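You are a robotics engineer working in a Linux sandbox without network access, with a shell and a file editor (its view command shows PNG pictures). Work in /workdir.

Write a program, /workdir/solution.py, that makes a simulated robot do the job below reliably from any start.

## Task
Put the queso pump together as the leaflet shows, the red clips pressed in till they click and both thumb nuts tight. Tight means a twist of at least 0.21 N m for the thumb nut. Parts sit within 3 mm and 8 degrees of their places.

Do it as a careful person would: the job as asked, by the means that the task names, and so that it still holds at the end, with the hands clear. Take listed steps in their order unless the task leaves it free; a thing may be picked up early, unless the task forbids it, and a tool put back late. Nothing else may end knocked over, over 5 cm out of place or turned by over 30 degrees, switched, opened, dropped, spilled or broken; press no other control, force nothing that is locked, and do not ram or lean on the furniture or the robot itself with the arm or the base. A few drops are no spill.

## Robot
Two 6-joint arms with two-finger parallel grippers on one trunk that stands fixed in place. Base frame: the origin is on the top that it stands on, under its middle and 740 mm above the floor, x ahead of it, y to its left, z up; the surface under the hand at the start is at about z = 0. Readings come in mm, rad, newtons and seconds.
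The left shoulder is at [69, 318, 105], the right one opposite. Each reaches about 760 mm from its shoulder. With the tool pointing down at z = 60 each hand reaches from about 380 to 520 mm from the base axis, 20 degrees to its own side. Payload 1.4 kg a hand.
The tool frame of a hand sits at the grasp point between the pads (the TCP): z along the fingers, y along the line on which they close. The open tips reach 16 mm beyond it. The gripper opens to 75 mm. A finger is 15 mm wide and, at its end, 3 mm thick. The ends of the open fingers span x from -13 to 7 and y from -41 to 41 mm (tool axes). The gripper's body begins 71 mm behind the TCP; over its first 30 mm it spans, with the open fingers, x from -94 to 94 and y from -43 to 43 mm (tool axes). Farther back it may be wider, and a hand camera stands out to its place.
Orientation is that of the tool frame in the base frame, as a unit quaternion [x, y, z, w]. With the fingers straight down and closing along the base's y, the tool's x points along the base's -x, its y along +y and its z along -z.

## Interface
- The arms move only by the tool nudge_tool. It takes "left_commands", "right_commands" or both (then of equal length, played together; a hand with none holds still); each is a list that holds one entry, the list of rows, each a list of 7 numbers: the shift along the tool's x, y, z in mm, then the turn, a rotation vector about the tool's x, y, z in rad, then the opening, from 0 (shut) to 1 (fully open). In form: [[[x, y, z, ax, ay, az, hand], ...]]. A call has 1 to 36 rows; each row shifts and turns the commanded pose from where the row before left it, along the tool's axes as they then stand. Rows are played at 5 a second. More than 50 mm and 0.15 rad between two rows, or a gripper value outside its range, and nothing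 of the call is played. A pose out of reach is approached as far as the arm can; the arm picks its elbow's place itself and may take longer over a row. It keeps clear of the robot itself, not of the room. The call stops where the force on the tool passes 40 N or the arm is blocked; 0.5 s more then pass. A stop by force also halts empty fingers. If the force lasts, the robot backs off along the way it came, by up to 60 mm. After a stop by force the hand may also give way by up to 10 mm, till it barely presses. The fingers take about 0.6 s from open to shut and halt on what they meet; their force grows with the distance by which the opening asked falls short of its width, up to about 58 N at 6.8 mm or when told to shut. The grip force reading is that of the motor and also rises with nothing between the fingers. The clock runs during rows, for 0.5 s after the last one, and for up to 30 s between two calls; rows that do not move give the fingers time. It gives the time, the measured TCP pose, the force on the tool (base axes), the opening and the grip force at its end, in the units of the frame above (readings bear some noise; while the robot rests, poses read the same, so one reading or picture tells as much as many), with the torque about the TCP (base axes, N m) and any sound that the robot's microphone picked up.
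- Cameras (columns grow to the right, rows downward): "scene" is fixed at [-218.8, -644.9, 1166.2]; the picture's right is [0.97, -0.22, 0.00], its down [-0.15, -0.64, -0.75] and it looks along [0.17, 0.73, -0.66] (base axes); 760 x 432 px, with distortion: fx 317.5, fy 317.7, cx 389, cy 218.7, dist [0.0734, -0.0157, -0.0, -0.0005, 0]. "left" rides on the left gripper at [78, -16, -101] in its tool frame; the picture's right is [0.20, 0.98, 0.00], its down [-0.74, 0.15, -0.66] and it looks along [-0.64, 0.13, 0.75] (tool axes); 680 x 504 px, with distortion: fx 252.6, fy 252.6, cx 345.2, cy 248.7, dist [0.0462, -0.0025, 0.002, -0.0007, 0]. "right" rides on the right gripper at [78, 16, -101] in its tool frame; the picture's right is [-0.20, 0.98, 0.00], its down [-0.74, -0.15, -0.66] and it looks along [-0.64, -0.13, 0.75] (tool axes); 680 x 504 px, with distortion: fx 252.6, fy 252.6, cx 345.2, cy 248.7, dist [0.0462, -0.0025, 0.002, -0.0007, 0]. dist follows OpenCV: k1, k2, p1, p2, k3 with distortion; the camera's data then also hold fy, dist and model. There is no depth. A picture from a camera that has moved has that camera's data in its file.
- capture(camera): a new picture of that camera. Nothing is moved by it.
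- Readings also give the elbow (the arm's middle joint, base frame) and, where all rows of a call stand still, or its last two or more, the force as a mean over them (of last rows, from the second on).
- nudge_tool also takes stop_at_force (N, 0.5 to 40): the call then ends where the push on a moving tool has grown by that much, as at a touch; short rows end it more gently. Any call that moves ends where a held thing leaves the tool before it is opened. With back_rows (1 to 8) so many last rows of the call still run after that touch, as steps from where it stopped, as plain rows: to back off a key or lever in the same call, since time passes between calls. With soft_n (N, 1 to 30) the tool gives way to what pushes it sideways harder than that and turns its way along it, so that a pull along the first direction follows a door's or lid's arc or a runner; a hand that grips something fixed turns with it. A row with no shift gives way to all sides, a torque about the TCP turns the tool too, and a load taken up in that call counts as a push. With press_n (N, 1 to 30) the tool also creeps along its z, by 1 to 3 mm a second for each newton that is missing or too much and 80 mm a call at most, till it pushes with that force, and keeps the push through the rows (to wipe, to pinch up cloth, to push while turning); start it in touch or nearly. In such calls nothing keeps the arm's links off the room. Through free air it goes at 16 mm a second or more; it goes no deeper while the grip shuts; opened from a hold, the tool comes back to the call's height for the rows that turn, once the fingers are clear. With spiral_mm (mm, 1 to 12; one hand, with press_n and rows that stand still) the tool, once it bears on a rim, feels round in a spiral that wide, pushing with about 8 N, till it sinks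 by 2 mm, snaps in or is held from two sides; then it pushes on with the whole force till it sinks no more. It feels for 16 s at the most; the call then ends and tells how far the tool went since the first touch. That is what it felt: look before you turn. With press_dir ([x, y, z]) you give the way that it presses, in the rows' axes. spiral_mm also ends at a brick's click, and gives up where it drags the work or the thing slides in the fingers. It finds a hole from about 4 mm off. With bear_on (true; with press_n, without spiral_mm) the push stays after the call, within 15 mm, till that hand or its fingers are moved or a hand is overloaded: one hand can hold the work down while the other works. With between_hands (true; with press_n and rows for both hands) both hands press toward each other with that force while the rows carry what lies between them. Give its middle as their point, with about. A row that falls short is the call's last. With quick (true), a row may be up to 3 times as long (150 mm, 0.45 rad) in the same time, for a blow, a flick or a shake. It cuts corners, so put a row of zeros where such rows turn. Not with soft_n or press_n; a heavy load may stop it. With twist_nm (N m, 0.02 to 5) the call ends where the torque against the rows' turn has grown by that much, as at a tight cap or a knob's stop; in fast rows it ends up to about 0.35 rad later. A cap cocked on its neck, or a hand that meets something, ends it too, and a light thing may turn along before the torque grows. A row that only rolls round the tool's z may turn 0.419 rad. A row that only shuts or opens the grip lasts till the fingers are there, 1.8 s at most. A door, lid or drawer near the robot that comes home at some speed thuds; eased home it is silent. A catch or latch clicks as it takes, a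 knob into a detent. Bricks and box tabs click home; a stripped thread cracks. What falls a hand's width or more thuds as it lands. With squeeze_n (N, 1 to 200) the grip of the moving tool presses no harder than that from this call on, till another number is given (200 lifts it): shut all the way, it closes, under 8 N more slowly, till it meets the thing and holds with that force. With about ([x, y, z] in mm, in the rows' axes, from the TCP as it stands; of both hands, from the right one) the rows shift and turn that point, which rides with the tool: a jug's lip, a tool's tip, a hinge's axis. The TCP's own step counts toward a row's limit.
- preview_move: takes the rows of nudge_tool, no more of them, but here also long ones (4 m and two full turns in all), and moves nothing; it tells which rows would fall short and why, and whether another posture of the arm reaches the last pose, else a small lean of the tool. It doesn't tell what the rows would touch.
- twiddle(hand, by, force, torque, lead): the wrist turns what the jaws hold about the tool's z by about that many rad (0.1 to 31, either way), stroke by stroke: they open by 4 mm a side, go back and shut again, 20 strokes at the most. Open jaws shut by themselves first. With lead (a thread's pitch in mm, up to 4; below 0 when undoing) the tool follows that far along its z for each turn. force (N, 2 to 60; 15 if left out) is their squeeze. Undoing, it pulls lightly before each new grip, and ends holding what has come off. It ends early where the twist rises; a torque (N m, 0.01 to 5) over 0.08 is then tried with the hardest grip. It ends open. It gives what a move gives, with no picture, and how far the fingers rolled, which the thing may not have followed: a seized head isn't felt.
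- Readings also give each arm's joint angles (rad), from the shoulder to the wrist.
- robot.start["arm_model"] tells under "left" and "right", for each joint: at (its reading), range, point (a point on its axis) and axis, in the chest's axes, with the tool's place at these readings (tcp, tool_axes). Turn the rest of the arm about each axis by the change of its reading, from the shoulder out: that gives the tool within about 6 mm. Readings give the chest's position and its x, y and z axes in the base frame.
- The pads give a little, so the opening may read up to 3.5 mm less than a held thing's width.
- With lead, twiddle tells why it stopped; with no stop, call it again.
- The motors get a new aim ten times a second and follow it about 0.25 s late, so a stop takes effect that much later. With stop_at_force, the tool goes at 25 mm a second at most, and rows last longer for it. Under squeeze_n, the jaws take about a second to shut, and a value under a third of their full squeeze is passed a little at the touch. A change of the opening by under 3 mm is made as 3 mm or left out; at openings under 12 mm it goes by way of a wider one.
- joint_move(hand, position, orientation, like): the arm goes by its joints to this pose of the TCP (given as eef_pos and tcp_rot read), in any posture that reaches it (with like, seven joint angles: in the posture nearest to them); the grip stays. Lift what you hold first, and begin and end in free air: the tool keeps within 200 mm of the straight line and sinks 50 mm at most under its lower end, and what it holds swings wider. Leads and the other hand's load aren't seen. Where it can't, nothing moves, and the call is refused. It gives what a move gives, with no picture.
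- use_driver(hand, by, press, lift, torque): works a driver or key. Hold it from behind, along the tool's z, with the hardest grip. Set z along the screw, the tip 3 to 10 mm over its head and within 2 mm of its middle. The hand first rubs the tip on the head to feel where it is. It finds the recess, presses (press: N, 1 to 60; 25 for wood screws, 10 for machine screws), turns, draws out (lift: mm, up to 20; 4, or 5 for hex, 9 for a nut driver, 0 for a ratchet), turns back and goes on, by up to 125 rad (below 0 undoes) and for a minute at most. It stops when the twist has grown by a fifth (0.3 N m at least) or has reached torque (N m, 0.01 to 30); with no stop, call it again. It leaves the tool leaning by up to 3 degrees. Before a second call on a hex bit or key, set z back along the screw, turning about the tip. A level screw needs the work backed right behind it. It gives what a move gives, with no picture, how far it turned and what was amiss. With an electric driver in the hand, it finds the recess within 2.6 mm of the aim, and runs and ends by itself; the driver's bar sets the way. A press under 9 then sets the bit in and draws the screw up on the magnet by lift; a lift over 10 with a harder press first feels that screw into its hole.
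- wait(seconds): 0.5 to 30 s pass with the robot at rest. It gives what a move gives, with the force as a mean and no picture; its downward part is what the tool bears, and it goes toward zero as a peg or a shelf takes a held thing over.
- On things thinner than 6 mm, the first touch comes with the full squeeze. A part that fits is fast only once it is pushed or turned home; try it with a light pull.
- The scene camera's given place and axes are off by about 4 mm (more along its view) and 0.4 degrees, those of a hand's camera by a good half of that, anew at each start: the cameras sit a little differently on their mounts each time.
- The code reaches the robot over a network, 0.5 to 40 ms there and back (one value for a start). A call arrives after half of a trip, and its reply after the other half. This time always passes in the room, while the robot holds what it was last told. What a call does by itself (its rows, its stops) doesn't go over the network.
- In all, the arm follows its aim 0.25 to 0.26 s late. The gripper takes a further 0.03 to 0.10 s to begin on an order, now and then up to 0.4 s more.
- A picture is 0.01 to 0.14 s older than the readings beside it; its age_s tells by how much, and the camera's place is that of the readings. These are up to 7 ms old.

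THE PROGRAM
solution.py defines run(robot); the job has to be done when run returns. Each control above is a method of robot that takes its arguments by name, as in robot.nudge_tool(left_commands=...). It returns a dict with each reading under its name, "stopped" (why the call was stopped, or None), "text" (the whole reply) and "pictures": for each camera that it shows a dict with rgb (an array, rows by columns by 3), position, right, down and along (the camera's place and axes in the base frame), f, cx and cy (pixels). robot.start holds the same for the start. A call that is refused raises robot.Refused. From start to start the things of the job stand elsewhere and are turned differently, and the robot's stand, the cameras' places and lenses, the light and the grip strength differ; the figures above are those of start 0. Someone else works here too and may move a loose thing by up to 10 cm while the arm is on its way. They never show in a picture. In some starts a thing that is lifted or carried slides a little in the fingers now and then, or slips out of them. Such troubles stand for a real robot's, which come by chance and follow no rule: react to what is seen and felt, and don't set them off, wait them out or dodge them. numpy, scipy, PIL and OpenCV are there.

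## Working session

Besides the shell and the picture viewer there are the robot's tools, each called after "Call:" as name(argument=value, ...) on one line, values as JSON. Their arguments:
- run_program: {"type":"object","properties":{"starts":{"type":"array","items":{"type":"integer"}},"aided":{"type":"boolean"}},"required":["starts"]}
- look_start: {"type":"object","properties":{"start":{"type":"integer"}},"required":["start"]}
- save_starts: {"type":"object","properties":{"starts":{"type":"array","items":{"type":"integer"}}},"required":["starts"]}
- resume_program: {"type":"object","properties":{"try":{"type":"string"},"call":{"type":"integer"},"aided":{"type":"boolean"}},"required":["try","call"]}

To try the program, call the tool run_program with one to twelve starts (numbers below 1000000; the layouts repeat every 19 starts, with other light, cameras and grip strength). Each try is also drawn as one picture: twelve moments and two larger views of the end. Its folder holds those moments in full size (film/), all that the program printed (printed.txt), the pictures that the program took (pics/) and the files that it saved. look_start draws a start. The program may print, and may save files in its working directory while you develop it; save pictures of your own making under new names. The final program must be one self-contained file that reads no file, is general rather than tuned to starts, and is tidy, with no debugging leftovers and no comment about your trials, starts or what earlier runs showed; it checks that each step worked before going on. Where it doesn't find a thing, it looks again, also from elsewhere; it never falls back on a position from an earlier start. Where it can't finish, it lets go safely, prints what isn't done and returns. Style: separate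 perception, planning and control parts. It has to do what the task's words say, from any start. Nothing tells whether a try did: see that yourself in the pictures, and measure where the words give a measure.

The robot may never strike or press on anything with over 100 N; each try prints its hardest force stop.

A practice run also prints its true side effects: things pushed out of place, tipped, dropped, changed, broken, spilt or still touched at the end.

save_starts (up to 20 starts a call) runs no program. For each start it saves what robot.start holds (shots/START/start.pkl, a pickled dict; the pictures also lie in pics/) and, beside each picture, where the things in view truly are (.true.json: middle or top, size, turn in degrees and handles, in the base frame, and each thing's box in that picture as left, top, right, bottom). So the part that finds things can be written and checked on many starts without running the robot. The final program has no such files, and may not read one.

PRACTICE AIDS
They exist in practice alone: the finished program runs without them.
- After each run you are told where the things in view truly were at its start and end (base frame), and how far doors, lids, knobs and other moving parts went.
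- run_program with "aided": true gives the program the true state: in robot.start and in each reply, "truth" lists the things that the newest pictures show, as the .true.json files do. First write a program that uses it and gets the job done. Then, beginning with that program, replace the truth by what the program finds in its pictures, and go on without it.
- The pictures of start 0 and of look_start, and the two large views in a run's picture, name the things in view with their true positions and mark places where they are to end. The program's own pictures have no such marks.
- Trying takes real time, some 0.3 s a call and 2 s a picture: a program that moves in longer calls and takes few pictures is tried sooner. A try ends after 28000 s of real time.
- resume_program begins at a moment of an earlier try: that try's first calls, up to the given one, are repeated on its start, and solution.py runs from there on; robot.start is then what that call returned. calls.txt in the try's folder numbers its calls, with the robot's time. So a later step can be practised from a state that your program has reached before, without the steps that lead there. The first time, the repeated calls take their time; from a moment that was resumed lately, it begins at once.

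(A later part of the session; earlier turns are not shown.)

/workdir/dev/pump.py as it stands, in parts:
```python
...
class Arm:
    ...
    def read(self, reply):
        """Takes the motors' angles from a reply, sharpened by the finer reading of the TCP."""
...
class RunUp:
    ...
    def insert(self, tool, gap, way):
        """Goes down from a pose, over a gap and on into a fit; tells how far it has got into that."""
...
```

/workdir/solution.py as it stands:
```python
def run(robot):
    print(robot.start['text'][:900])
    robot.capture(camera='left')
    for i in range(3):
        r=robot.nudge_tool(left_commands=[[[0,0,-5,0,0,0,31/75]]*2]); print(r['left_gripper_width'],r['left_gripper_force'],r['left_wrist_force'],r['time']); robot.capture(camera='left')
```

```bash
cd /workdir; cat build.py dev/hook.py dev/watch.py dev/h_job.py dev/lay.py dev/t_plan.py dev/ck.py dev/ov.py dev/t_self.py
```

```text
"""joins src/*.py into one program; with a name, appends that development hook"""
import glob,sys
code='\n\n'.join(open(f).read().rstrip()+'\n' for f in sorted(glob.glob('/workdir/src/[0-9]*.py')))
open('/workdir/dev/pump.py','w').write(code)
if len(sys.argv)>1:
    if sys.argv[1]=='final': open('/workdir/solution.py','w').write(code)
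    else: open('/workdir/solution.py','w').write("import os\nos.environ['OMP_NUM_THREADS']='1'\n"+code+'\n\n'+open(f'/workdir/dev/{sys.argv[1]}.py').read())
"""development: logging, overlays and checkpoints around the program whose globals are G"""
import sys,os,pickle,time,traceback,io,json
import numpy as np,cv2
from rec import Rec
from mont import gam,up,flip
np.set_printoptions(precision=2,suppress=True,linewidth=200)
class Dev:
    def __init__(s,G,robot,record=False):
        s.G=G; s.robot=Rec(robot,record); s.out=sys.stdout; s.log=open('log.txt','w',buffering=1); s.n=0; s.t0=time.time(); s.notes=[]; s.job=None
        os.makedirs('ov',exist_ok=True)
        def pr(*a):
            m=' '.join(map(str,a)); s.notes.append(f'[{s.robot.n}] '+m); s.say('!!',m)
        G['print']=pr
        s.patch()
    def say(s,*a): print(f'[{s.robot.n} {s.robot.time:.0f}s]',*a,file=s.log)
    def overlay(s,tag,pic,items,margin=25):
        im=gam(np.ascontiguousarray(pic.rgb[:,:,::-1]),.7); U=[pic.edges_of(b,T)[1] for b,T in items]; A=np.vstack(U[:1]+[np.zeros((0,2))])
        if not len(A): A=np.array([[0,0],pic.size])
        c=(A.min(0)+A.max(0))/2; h=(A.max(0)-A.min(0)).max()/2+margin; lo=np.maximum(c-h,0).astype(int); hi=(c+h).astype(int); im=im[lo[1]:hi[1],lo[0]:hi[0]]
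        f=400/max(im.shape[:2]); im=up(im,f)
        for u,col in zip(U,((0,255,0),(255,0,255),(0,255,255),(255,255,0))):
            for a,b in (u-lo+.5)*f-.5: cv2.circle(im,(int(a*16),int(b*16)),11,col,-1,cv2.LINE_AA,4)
        im=flip(im); s.n+=1; cv2.putText(im,f'{s.n} {tag}',(4,14),0,.5,(0,255,255)); cv2.imwrite(f'ov/{s.n:03d}.jpg',im); return f'ov{s.n}'
    def wrap(s,name,after,owner=None):
        fn=getattr(s.G[owner],name) if owner else s.G[name]
        def w(*a,**k):
            r=fn(*a,**k)
            try: after(r,*a,**k)
            except Exception: s.say('hook error',traceback.format_exc())
            return r
        setattr(s.G[owner],name,w) if owner else s.G.__setitem__(name,w)
    def patch(s):
        G=s.G; g=type('g',(),G); DEG=G['DEG']
        def st(a,b,p): 
            d=G['step_between'](a,b,p); return f'{d[3:].round(1)} {(d[:3]/DEG).round(1)}deg'
        s.st=st
        s.wrap('fit_edges',lambda r,*a,**k: s.__dict__.setdefault('fits',[]).append(r) or s.fits.__delitem__(slice(0,-12)))
        sup=lambda n=1:' '.join(f'{f.support:.2f}/{f.length:.0f}' for f in s.fits[-n:])
        s.sup=sup
        exec(open('/workdir/dev/watch.py').read(),dict(G,G=G,s=s,st=st,sup=sup))
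    # checkpoints
    def named(s):
        G=s.G; d={k:v for k,v in G.items() if isinstance(v,(G['Kind'],G['Body']))}
        d.update({k+'.body':v.body for k,v in list(d.items()) if isinstance(v,G['Kind'])}); d['robot']=s.robot
        d.update({'class '+k:v for k,v in G.items() if isinstance(v,type) and v.__module__==G['Kind'].__module__}); return d
    def save(s,obj,tag):
        ids={id(v):k for k,v in s.named().items()}
        class Pk(pickle.Pickler):
            def persistent_id(p,o): return ids.get(id(o))
            def reducer_override(p,o):
                if type(o).__name__=='Job' and tag!='survey': return (_new,(type(o),),dict(o.__dict__,pictures=[]))
                if type(o).__name__ in CL and not isinstance(o,type): return (_new,(type(o),),o.__dict__)
                return NotImplemented
        CL={k[6:] for k in s.named() if k.startswith('class ')}
        with open(f'ck_{s.robot.n:04d}_{tag}.pkl','wb') as f: Pk(f).dump(obj)
    def load(s,path):
        names=s.named()
        class Un(pickle.Unpickler):
            def persistent_load(p,k): return names[k]
        s.robot.n=int(os.path.basename(path).split('_')[1])
        return Un(open(path,'rb')).load()
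    def guard(s,fn):
        try: fn()
        except Exception: s.notes.append(' '.join(traceback.format_exc().split('\n')[-5:])[-300:]); s.say(traceback.format_exc())
        print(f'sim {s.robot.time:.0f}s real {time.time()-s.t0:.0f}s cpu {time.process_time():.0f}s calls {s.robot.n}; '+' | '.join(s.notes)[:700],file=s.out)
def _new(c): return c.__new__(c)
# what the development hook logs
def on_follow_part(r,part,pictures,site,twins=False): s.say(' follow_part',part.kind.name,r,sup(2),part.middle.round(1),f'tilt {tilt_of(part.pose)/DEG:.0f}',s.overlay('part',pictures[-1],[(part.kind.body,part.pose)]))
s.wrap('follow_part',on_follow_part)
def on_first(r,reach,kind,pic): s.say(' first_held',sup(),st(inverse(reach.grasp.pose),inverse(r.pose),kind.body.middle),f'w {pic.opening:.1f}',s.overlay('first',pic,[(kind.body,pic.tool@inverse(r.pose))]))
s.wrap('first_held',on_first)
def on_held(r,kind,grasp,pic): s.say(' follow_held',sup(2),r and st(inverse(grasp.pose),inverse(r.pose),kind.body.middle),f'w {pic.opening:.1f}',s.overlay('held',pic,[(kind.body,pic.tool@inverse((r or grasp).pose)),(HOUSING,s.job.site.housing)],45))
s.wrap('follow_held',on_held)
s.wrap('follow_housing',lambda r,pic,site,held=(): s.say('  housing',sup(),st(site.housing,r,70*Z)))
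s.wrap('land',lambda r,*a: s.say(' land miss',r.round(1)))
def on_seat(r,part,seat,pictures,site):
    kind=part.kind
    s.say(' at seat',kind.name,f'{r.support:.2f}',st(part.pose,r.pose,kind.body.middle),[s.overlay('seat',p,[(kind.body,r.pose)]) for p in pictures])
    s.save((part,seat,pictures,site),'seat_'+kind.name)
s.wrap('fit_at_seat',on_seat)
def reach_text(r): return r and f'{r.side} cost {r.cost:.1f} seat {r.seat} w {r.grasp.width:.0f}/{r.opening:.0f} at {place_of(r.tool).round()} lean {180-tilt_of(r.tool)/DEG:.0f}'
s.wrap('choose',lambda r,*a: s.say('choose',r[0].kind.name,reach_text(r[1])),'Handling')
s.wrap('places',lambda r,*a: s.say('places',len(r),r and reach_text(r[0])),'Planner')
def on_run(r,self,tool,*a,**k): s.say('  run',a,'tip miss',st(tool,self.arm.tool,FINGERTIP),'F',self.arm.force)
for n in ('to','down'): s.wrap(n,on_run,'RunUp')
s.wrap('wiggle',lambda r,self,*a: s.say('  wiggle',a,place_of(self.arm.tool).round(1),'F',self.arm.force),'RunUp')
def on_send(r,self,rows,**k):
    extra={a:b for a,b in self.reply.items() if 'sound' in a or 'hear' in a}
    if r or extra: s.say('  reply',r,extra)
s.wrap('send',on_send,'Arm')
s.wrap('advance',lambda r,self,kind: (s.say('DONE',kind.name),s.save(self,kind.name)),'Job')
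s.wrap('pick',lambda r,self,part,reach: s.save(s.job,'picked_'+part.kind.name),'Handling')
s.wrap('__init__',lambda r,self,*a: setattr(s,'job',self),'Job')
s.wrap('inspect',lambda r,self,part: (s.say('inspected',part.kind.name,[s.overlay('insp',p,[(part.kind.body,part.pose)]) for p in part.close_ups]),s.save(s.job,'insp_'+part.kind.name)),'Handling')
def on_push(r,self,part,push): s.say('PUSHED',part.kind.name,part.middle.round(),push.shift.round(),f'lean {180-tilt_of(push.start)/DEG:.0f}'); s.notes.append('push '+part.kind.name)
s.wrap('push',on_push,'Handling')
s.wrap('hunt',lambda r,crew,kind,last,*a: s.say('hunt',kind.name,last if last is None else last.round(),r,r and crew.site.parts[-1].middle.round()))
s.pictures=[]
s.wrap('calibrate',lambda r,*a: s.pictures.extend(r))
def on_survey(r,crew):
    s.job.pictures=s.pictures; s.save(s.job,'survey'); site=crew.site; s.job.pictures=[]
    s.say('housing',place_of(site.housing).round(1),f'{yaw_of(site.housing)/DEG:.1f}','parts',[(p.kind.name,p.middle.round().tolist()) for p in site.parts])
s.wrap('survey',on_survey)
gb=Screwing.go_back
def go_back(self): s.say(f'  twist {self.twist:.2f} span {self.span/DEG:.0f}'); gb(self)
Screwing.go_back=go_back
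s.wrap('tighten',lambda r,self: s.say('  tighten',r),'Screwing')
s.wrap('press',lambda r,arm,*a: s.say('  press',r))
import sys; sys.path.insert(0,'/workdir/dev')
import hook
real_run=run
def run(robot):
    dev=hook.Dev(globals(),robot); dev.guard(lambda: real_run(dev.robot))
"""all 19 layouts as (crew) for offline planning"""
from ck import *
import data
KINDS={k.name:k for k in STEPS}
def crew_of(n):
    f=files(f'0[1-9]*_start{n}/ck_*survey.pkl')
    if f and n!=6:
        job=load(f[-1]); return job.crew,job.pictures
    arms,pics,H,B,L,parts=data.calibrated(n); site=Site(B,H,True); found=pickle.load(open(f'/tmp/parts{n}.pkl','rb'))
    site.heaps=found[-1][1]; site.parts=[Part(KINDS[k],p) for k,p in found[:-1]]
    r=R(); r.start=pickle.load(open(f'/workdir/shots/{n}/start.pkl','rb')); crew=Crew(r,site)
    for s in sorted({p.arm.side for p in pics}):
        a=crew.arms[s]; a.model=arms[s]; a.aim=Crew.PARKED[s]; crew.ready.append(a); crew.working=a
    return crew,pics
from lay import *
lean=lambda T:180-tilt_of(T)/DEG
for n in [int(a) for a in sys.argv[1:]] or range(19):
    crew,_=crew_of(n); site=crew.site; t0=time.time(); line=f'{n}'
    for p in site.parts: p.pose=site.settled(p.kind,p.pose) if site.depth(p.kind,p.pose)>1 else p.pose
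    for a in crew.ready: a.aim=Crew.PARKED[a.side]
    def route(arm,q,opening,load=None):
        try: crew.navigator(arm,part).route(Crew.PARKED[arm.side],q,opening,load); return ''
        except Setback: return 'NOPATH'
    for kind in STEPS:
        line+=' |'+kind.name[:3]
        while site.loose(kind):
            part=site.loose(kind)[0]; line+=' '
            for hop in range(6):
                pl=crew.planner(kind,part); rs=sorted(pl.picks(part.pose,None,crew.working),key=lambda r:r.cost)
                if not rs:
                    t1=time.time(); p=Handling(crew).choose_push(part)
                    if p: line+=f'PUSH{part.middle.round()}{p.shift[:2].round()}l{lean(p.start):.0f}z{apply(p.start,FINGERTIP)[2]:.0f}({time.time()-t1:.0f}s)'+route(crew.arms[p.side],crew.navigator(crew.arms[p.side]).above(p.start,30),6); part.pose=site.settled(kind,shift(p.shift)@part.pose); continue
                if not rs: line+=f'NOPICK{part.middle.round()}t{tilt_of(part.pose)/DEG:.0f}'; part.seat=site.open_seats(kind)[0]; part.pose=site.seat(kind,part.seat); break
                r=rs[0]; arm=crew.arms[r.side]; crew.working=arm; ds=pl.places(arm,r.grasp); d=ds[0]; load=apply(inverse(r.grasp.pose),kind.skin)
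                line+=(f'{r.cost:.0f}' if hop==0 else '>')+(r.side[0].upper() if len(crew.ready)>1 else ':')+f'{lean(r.tool):.0f}/{lean(d.tool):.0f}'+('!' if r.opening-r.grasp.width<10 else '')
                line+=route(arm,crew.navigator(arm).above(r.tool,45),r.opening)+route(arm,crew.navigator(arm).above(d.tool,20+kind.entry*(d.seat is not None)),r.grasp.width,load).lower()
                part.pose,part.seat=d.pose,d.seat
                if d.seat is not None: break
            else: line+='LOOP'; part.seat=site.open_seats(kind)[0]
    print(line if len(sys.argv)<3 else str(n)+' '+' |'.join(l for l in line.split('|') if 'PUSH' in l or 'NO' in l.upper() or 'LOOP' in l),f'{time.time()-t0:.0f}s',flush=True)
import sys; sys.path.insert(0,'/workdir/dev')
import pump as P; from pump import *; import pickle,glob,time,hook,os
from mont import mont,up,gam,flip
from data import draw
np.set_printoptions(precision=2,suppress=True,linewidth=190)
class R:
    n=0
    class Refused(Exception): pass
    def preview_move(s,**k): return {'text':''}
def load(path):
    d=hook.Dev.__new__(hook.Dev); d.G=vars(P); d.robot=R(); return d.load(path if os.path.exists(path) else sorted(glob.glob('/workdir/runs/'+path))[0])
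def files(pat): return sorted(glob.glob('/workdir/runs/'+pat))
def short(f): return f.split('/')[-2][:3]+'s'+f.split('/')[-2].split('start')[1]+':'+f.split('_')[-3 if 'seat' in f or 'picked' in f else -2]
def st(a,b,p): d=step_between(a,b,p); return f'{d[3:].round(1)} {(d[:3]/DEG).round(1)}'
import sys,glob,cv2; sys.path.insert(0,'/workdir/dev')
from mont import mont
d=glob.glob('/workdir/runs/'+sys.argv[1])[0]
ims=[cv2.imread(f'{d}/ov/{int(i):03d}.jpg') for i in sys.argv[2:]]
mont(ims,min(4,len(ims)) if len(ims)!=6 else 3)
from ck import *
import re,collections
D=[d for f in files('019_*/prev.pkl') for d in pickle.load(open(f,'rb'))]
print(collections.Counter(re.sub(r'[-\d.]+','#',d[3])[:190] for d in D).most_common(12))
B=[];OK=[]
for T0,T,op,t in D:
    if t.startswith('every'): OK.append((joints_for(T),op)); continue
    m=re.search(r'short by ([\d.]+) mm and ([\d.]+) rad',t)
    if not m or 'body' not in t: continue
    S=inverse(T0)@T; f1=1-float(m[1])/norm(place_of(S)); f2=1-float(m[2])/norm(turn_of(S))
    Tb=T0@shift(f1*place_of(S))@turn(f1*turn_of(S)); B.append((joints_for(Tb),op,f1,f2,norm(place_of(S)),joints_for(T),'no clear' in t))
f=np.array([b[2:5] for b in B]); print(len(OK),len(B),np.percentile(f[:,0]-f[:,1],[1,10,50,90,99])); print(np.sort(f[:40,0]*f[:40,2]), np.sort(f[:40,0]))
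pickle.dump((OK,B),open('/tmp/self.pkl','wb'))
def dist(q,op):
    ends,rest=hand_points('left',op); pts=np.vstack([ends,rest]); f=link_frames(q); p=apply(inverse(f[1])@f[6],pts); p0=p.copy(); p[:,2]-=np.clip(p[:,2],0,264); d1=norm(p,axis=1); i=d1.argmin()
    w=apply(f[6],pts); d2=norm(np.maximum(np.abs(w)-(36,98,55),0),axis=1); j=d2.argmin()
    return d1[i],d2[j],*pts[i],*p0[i],*pts[j],*w[j]
A=np.array([dist(q,op) for q,op in OK]); C=np.array([dist(b[0],b[1]) for b in B if np.isfinite(b[0]).all()])
from mont import scatter
u=C[C[:,1]>20]; b=C[(C[:,0]>62)]
mont([scatter([(A[:,0],A[:,1],(0,160,0)),(C[:,0],C[:,1],(0,0,255))],(20,100),(-1,100),'d upper, d base'),
scatter([(u[:,5],u[:,7],np.abs(u[:,6]),(0,50))],(-20,100),(-80,260),'upper x z'),scatter([(u[:,5],u[:,6],u[:,7],(-40,200))],(-20,100),(-60,60),'upper x y'),
scatter([(u[:,2],u[:,4],u[:,0],(35,65))],(-120,120),(-210,30),'hand x z by d'),scatter([(b[:,11],b[:,12],b[:,13],(0,120))],(-100,150),(-125,125),'base x y'),scatter([(b[:,8],b[:,10],b[:,1],(0,40))],(-120,120),(-210,30),'hand x z base')],3)
```

```bash
cd /workdir; ls /tmp/*.pkl | head -30; head -c 1800 all_truth.txt; ls shots | tr '\n' ' '; ls runs/016_start32 runs/016_start32/film | head -60
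```

```text
/tmp/cal0.pkl
/tmp/cal1.pkl
/tmp/cal10.pkl
/tmp/cal12.pkl
/tmp/cal16.pkl
/tmp/cal17.pkl
/tmp/cal2.pkl
/tmp/cal3.pkl
/tmp/cal4.pkl
/tmp/cal5.pkl
/tmp/cal6.pkl
/tmp/cal7.pkl
/tmp/cal8.pkl
/tmp/cal9.pkl
/tmp/parts0.pkl
/tmp/parts1.pkl
/tmp/parts10.pkl
/tmp/parts12.pkl
/tmp/parts16.pkl
/tmp/parts17.pkl
/tmp/parts2.pkl
/tmp/parts3.pkl
/tmp/parts4.pkl
/tmp/parts5.pkl
/tmp/parts6.pkl
/tmp/parts7.pkl
/tmp/parts8.pkl
/tmp/parts9.pkl
/tmp/self.pkl
--- start 0
   pump housing [325.0, 350.0, 70.0] [172.0, 166.0, 116.0] yaw -90.0 tilt 0 [12.0, 128.0] []
   bronze bush [160.0, 583.0, 13.0] [36.0, 34.0, 9.0] yaw 63.0 tilt 33 [-3.0, 30.0] []
   black rotor [311.0, 500.0, 29.0] [58.0, 58.0, 34.0] yaw -90.0 tilt 0 [12.0, 46.0] []
   white roller [249.0, 519.0, 22.0] [19.0, 18.0, 20.0] yaw -78.0 tilt 0 [12.0, 32.0] []
   white roller [147.0, 673.0, 9.0] [19.0, 18.0, 20.0] yaw 85.0 tilt 90 [0.0, 18.0] []
   white roller [145.0, 81.0, 10.0] [19.0, 18.0, 20.0] yaw 92.0 tilt 0 [0.0, 20.0] []
   white roller [388.0, 24.0, 22.0] [19.0, 18.0, 20.0] yaw 173.0 tilt 0 [12.0, 32.0] []
   blue retainer [256.0, 679.0, 22.0] [45.0, 45.0, 20.0] yaw -156.0 tilt 0 [12.0, 32.0] []
   pump tube [421.0, 572.0, 19.0] [93.0, 164.0, 14.0] yaw 0.0 tilt 0 [12.0, 26.0] []
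   clear cover [411.0, 135.0, 35.0] [172.0, 120.0, 47.0] yaw -90.0 tilt 0 [12.0, 59.0] []
   red tube clip [157.0, 248.0, 14.0] [32.0, 12.0, 33.0] yaw -166.0 tilt 90 [0.0, 27.0] []
   red tube clip [252.0, 111.0, 18.0] [32.0, 12.0, 33.0] yaw 140.0 tilt 90 [12.0, 24.0] []
   thumb nut [180.0, 432.0, 21.0] [30.0, 30.0, 18.0] yaw 88.0 tilt 0 [12.0, 30.0] []
   thumb nut [280.0, -23.0, 9.0] [30.0, 30.0, 18.0] yaw -56.0 tilt 180 [0.0, 18.0] []
   loose red shirt [272.0, -147.0, 44.0] None yaw None tilt None None ['corners', 'top_z', 'own_corners', 'lies_open', 'neck']
   brown prep board [436.0, 350.0, 6.0] [660.0, 540.0, 12.0] yaw -90.0 tilt 0 [0.0, 12.0] []
--- start 1
   pump housing [325.0, -50.0, 70.0] [172.0, 166.0, 116.0] yaw -90.0 tilt 0 [12.0, 128.0] []
   bronze bush [186.0, 276.0, 17.0] [36.0, 34.0, 9.0] yaw 147.0 tilt 0 [12.0, 21.0] []
   black rotor [250.0, 118.0, 29.0] [58.0, 58.0, 34.0] yaw 101.0 tilt 0 [12.0, 46.0] []
   white roller [478.0, 61.0, 22.0] [19.0, 18.0, 200 1 10 100 101 102 103 104 105 106 107 108 109 11 110 111 112 113 114 115 116 117 118 119 12 120 121 122 123 124 125 126 127 128 129 13 130 131 132 133 134 135 136 137 138 14 15 16 17 18 2 23 3 4 5 6 7 8 9 runs/016_start32:
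calls.txt
ck_0036_survey.pkl
ck_0047_picked_bush.pkl
ck_0068_bush.pkl
ck_0068_seat_bush.pkl
ck_0075_picked_rotor.pkl
ck_0095_rotor.pkl
ck_0095_seat_rotor.pkl
ck_0104_picked_roller.pkl
ck_0123_roller.pkl
ck_0123_seat_roller.pkl
ck_0130_picked_roller.pkl
ck_0147_roller.pkl
ck_0147_seat_roller.pkl
ck_0156_picked_roller.pkl
ck_0176_roller.pkl
ck_0176_seat_roller.pkl
ck_0185_picked_roller.pkl
ck_0204_picked_roller.pkl
ck_0218_picked_roller.pkl
ck_0235_roller.pkl
ck_0235_seat_roller.pkl
ck_0244_picked_retainer.pkl
ck_0261_retainer.pkl
ck_0261_seat_retainer.pkl
ck_0268_picked_tube.pkl
ck_0283_seat_tube.pkl
ck_0283_tube.pkl
ck_0287_insp_clip.pkl
ck_0296_picked_clip.pkl
ck_0307_insp_clip.pkl
ck_0316_picked_clip.pkl
ck_0326_insp_clip.pkl
ck_0337_picked_clip.pkl
ck_0361_clip.pkl
ck_0361_seat_clip.pkl
ck_0365_insp_clip.pkl
ck_0391_insp_clip.pkl
ck_0402_insp_clip.pkl
film
film.png
log.txt
ov
pics
printed.txt
solution.py

runs/016_start32/film:
00_0s.png
01_40s.png
02_96s.png
03_122s.png
04_176s.png
05_250s.png
06_348s.png
07_484s.png
08_672s.png
09_787s.png
10_926s.png
```

```bash
cd /workdir; cat > /tmp/near.py <<'E'
import re,numpy as np
for blk in open('/workdir/all_truth.txt').read().split('--- start ')[1:]:
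    L=blk.strip().split('\n'); n=L[0]; out=[]
    for l in L[1:]:
        m=re.match(r'\s*(.*?) \[(.*?)\] .* tilt (\S+)',l); p=np.array(eval(m[2])); name=m[1]
        if 'board' in name or 'housing' in name: out.insert(0,f'{name.split()[-1]}{p[:2].astype(int).tolist()}'); continue
        if 'shirt' in name: out.append(f'shirt{p[:2].astype(int).tolist()}'); continue
        rl,rr,rm=[np.hypot(*(p[:2]-f)) for f in ((60,300),(60,-300),(0,0))]
        if min(rl,rr)<165 or rm<165: out.append(f'{name.split()[-1]}{p[:2].astype(int).tolist()} t{m[3]} L{rl:.0f} R{rr:.0f}')
    print(n,' | '.join(out))
E
python3 /tmp/near.py
```

```text
0 board[436, 350] | housing[325, 350] | clip[157, 248] t90 L110 R557 | shirt[272, -147]
1 board[436, -50] | housing[325, -50] | bush[186, 276] t0 L128 R590 | roller[180, -360] t0 L671 R134 | clip[79, -53] t90 L354 R248 | shirt[272, -547]
2 board[436, 350] | housing[300, 279] | nut[140, 228] t0 L108 R534
3 board[420, 358] | housing[309, 355] | clip[173, 386] t90 L142 R695 | shirt[272, -147]
4 board[436, 350] | housing[325, 350] | nut[155, 388] t50 L129 R695 | shirt[272, -147]
5 board[436, -50] | housing[325, -50] | roller[180, -362] t0 L673 R135 | retainer[219, 265] t0 L163 R587 | nut[155, -40] t46 L353 R277 | shirt[272, -547]
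6 board[436, 350] | housing[303, 352] | clip[129, 423] t90 L141 R726
7 board[436, -50] | housing[325, -50] | roller[145, 250] t90 L99 R557 | roller[188, -369] t0 L681 R145 | shirt[272, -547]
8 board[436, 350] | housing[325, 350] | clip[169, 372] t90 L131 R681 | shirt[272, -147]
9 board[436, 350] | housing[325, 350] | clip[210, 268] t90 L153 R587 | nut[182, 396] t0 L155 R707 | shirt[272, -147]
10 board[427, 361] | housing[316, 356] | clip[142, 295] t77 L82 R601 | shirt[272, -147]
11 board[436, 350] | housing[325, 350] | roller[148, 60] t0 L256 R371 | nut[128, 239] t0 L91 R543
12 board[436, -50] | housing[325, -50] | clip[120, -58] t90 L363 R249 | shirt[272, -547]
13 board[436, 350] | housing[325, 350] | roller[129, 101] t0 L211 R407 | shirt[272, -147]
14 board[436, 350] | housing[325, 350] | clip[197, 344] t90 L144 R658 | shirt[272, -147]
15 housing[319, 348] | clip[183, 250] t90 L133 R564 | shirt[272, -147]
16 board[436, 50] | housing[212, 69] | rotor[186, 359] t0 L139 R671 | nut[149, -63] t90 L374 R253 | shirt[272, -447]
17 board[436, 350] | housing[223, 336] | shirt[272, -147] | shirt[346, -278]
18 board[436, 350] | housing[325, 350] | nut[171, 219] t0 L137 R531 | shirt[272, -147]
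```

View /workdir/runs/016_start32/film.png

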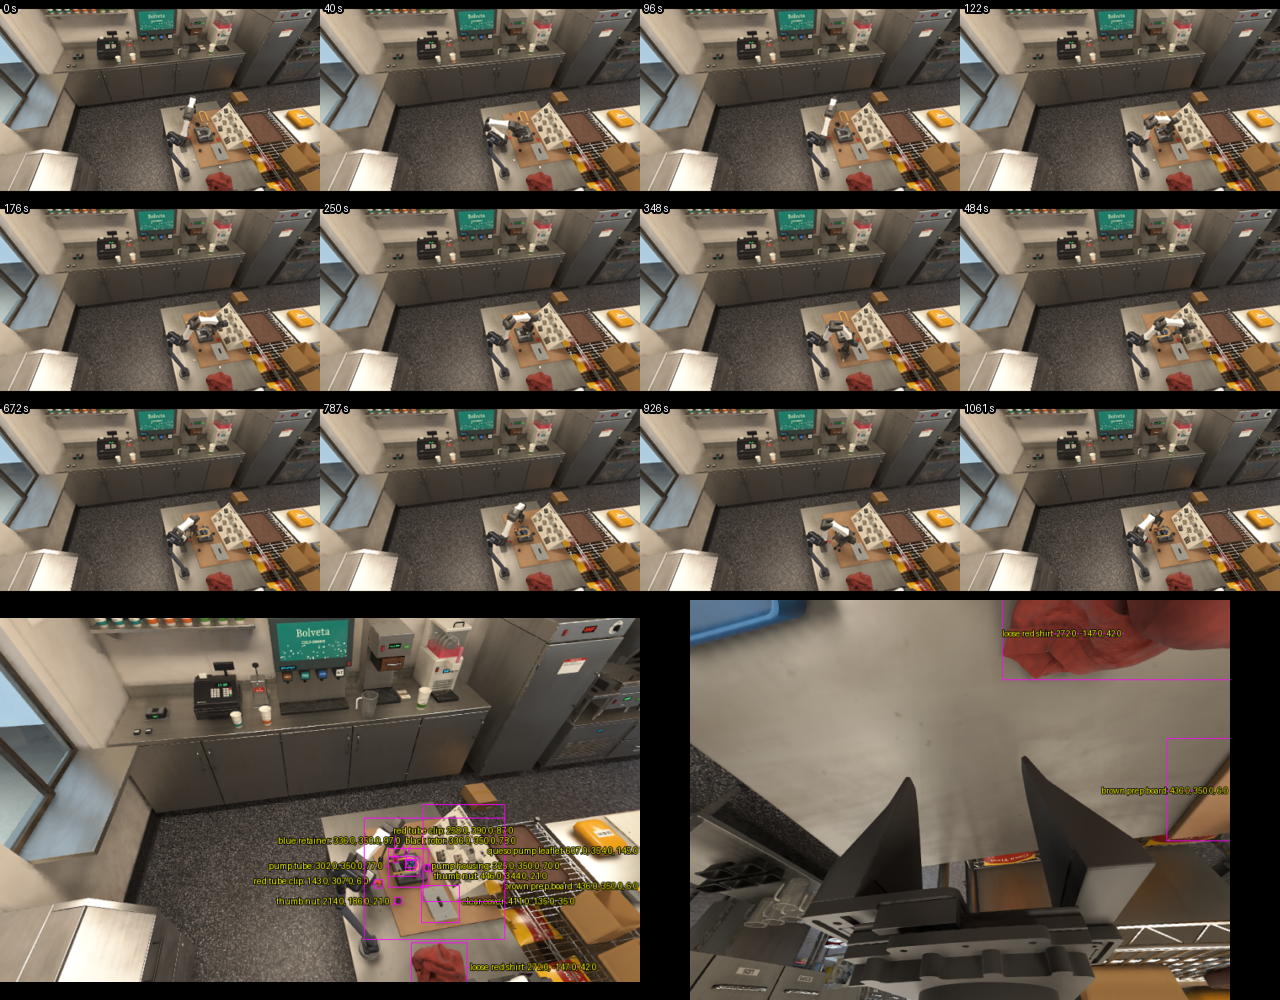

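```bash
cd /workdir; python3 build.py; cat dev/h_prev.py; OMP_NUM_THREADS=1 python3 dev/t_self.py
```

```text
import pickle
def run(robot):
    seed=int(abs(robot.start['pictures']['scene']['position'][0])); rng=np.random.default_rng(seed)
    a=Arm(robot,'left'); m=a.model; out=[]
    a.follow([m.raised(a.aim,90)]); a.anchor()
    for swing,opening in ((1.5,45),(1.9,10),(1.3,75)):
        a.opening=opening; q0=joints_for(turn(Z,swing)@shift((215,0,190))@DOWN); a.follow([q0],rest=3); T0=link_frames(a.command)[6]; n=0
        ends,rest=hand_points('left',opening); pts=np.vstack([ends[::8],rest])
        while n<250:
            T=turn(Z,swing+rng.uniform(-1.5,.3))@shift((rng.uniform(50,200),0,rng.uniform(12,rng.choice([40,250]))))@turn(Y,rng.uniform(-.9,1.0))@turn(X,rng.uniform(-.8,.8))@turn(Z,rng.uniform(-2,2))@DOWN
            q=joints_for(T)
            if not m.room(q)>.03: continue
            f=link_frames(q); p=apply(inverse(f[1])@f[6],pts); p[:,2]-=np.clip(p[:,2],0,264); d1=norm(p,axis=1).min()
            p=apply(f[6],pts); d2=norm(np.maximum(np.abs(p)-(36,98,70),0),axis=1).min()
            if not (15<d1<70 or d2<25): continue
            S=inverse(T0)@T; n+=1
            try: r=robot.preview_move(left_commands=[[[*map(float,place_of(S)),*map(float,turn_of(S)),opening/75]]]); out.append((T0,T,opening,r['text']))
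            except robot.Refused as e: out.append((T0,T,opening,'REFUSED '+str(e)))
    pickle.dump(out,open('prev.pkl','wb'))
    print(len(out))
[("left hand would fall short: row # (row #: the arm would meet the robot's body; short by # mm and # rad; no clear posture reaches the last pose from here)", 1121), ('every row is in reach', 811), ("left hand would fall short: row # (row #: the arm would meet the robot's body; short by # mm and # rad; no clear posture reaches the last pose from here; it does with the tool turned by [#, ", 719), ("left hand would fall short: row # (row #: the arm would meet the robot's body; short by # mm and # rad; another posture of the arm reaches the last pose)", 129), ('left hand would fall short: row # (row #: joint # at its end (# is at the shoulder); short by # mm and # rad; no clear posture reaches the last pose from here)', 109), ('left hand would fall short: row # (row #: joint # at its end (# is at the shoulder); short by # mm and # rad; another posture of the arm reaches the last pose)', 86), ('left hand would fall short: row # (row #: joint # at its end (# is at the shoulder); short by # mm and # rad; no clear posture reaches the last pose from here; it does with the tool turned b', 23), ('left hand would fall short: row # (row #: joint #, # at its end (# is at the shoulder); short by # mm and # rad; no clear posture reaches the last pose from here; it does with the tool turne', 1), ("left hand would fall short: row # (row #: the arm can't take that pose from this posture; short by # mm and # rad; another posture of the arm reaches the last pose)", 1)]
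811 1969 [-0.02 -0.01 -0.    0.01  0.02]
[108.49 121.   123.06 124.28 127.83 131.72 136.84 137.56 138.07 139.92 148.93 150.01 150.22 151.07 151.45 152.21 154.73 160.79 161.17 161.86 165.76 165.99 166.32 166.86 171.18 171.25 173.34
 175.79 176.66 177.55 178.1  178.71 184.43 188.82 196.89 199.54 200.37 212.18 226.64 227.35] [0.39 0.48 0.5  0.5  0.54 0.58 0.61 0.64 0.65 0.65 0.66 0.66 0.66 0.67 0.67 0.68 0.69 0.7  0.7  0.71 0.74 0.75 0.75 0.76 0.77 0.78 0.78 0.79 0.8  0.8  0.81 0.85 0.85 0.88 0.9  0.9  0.95
 0.96 0.97 0.98]
```

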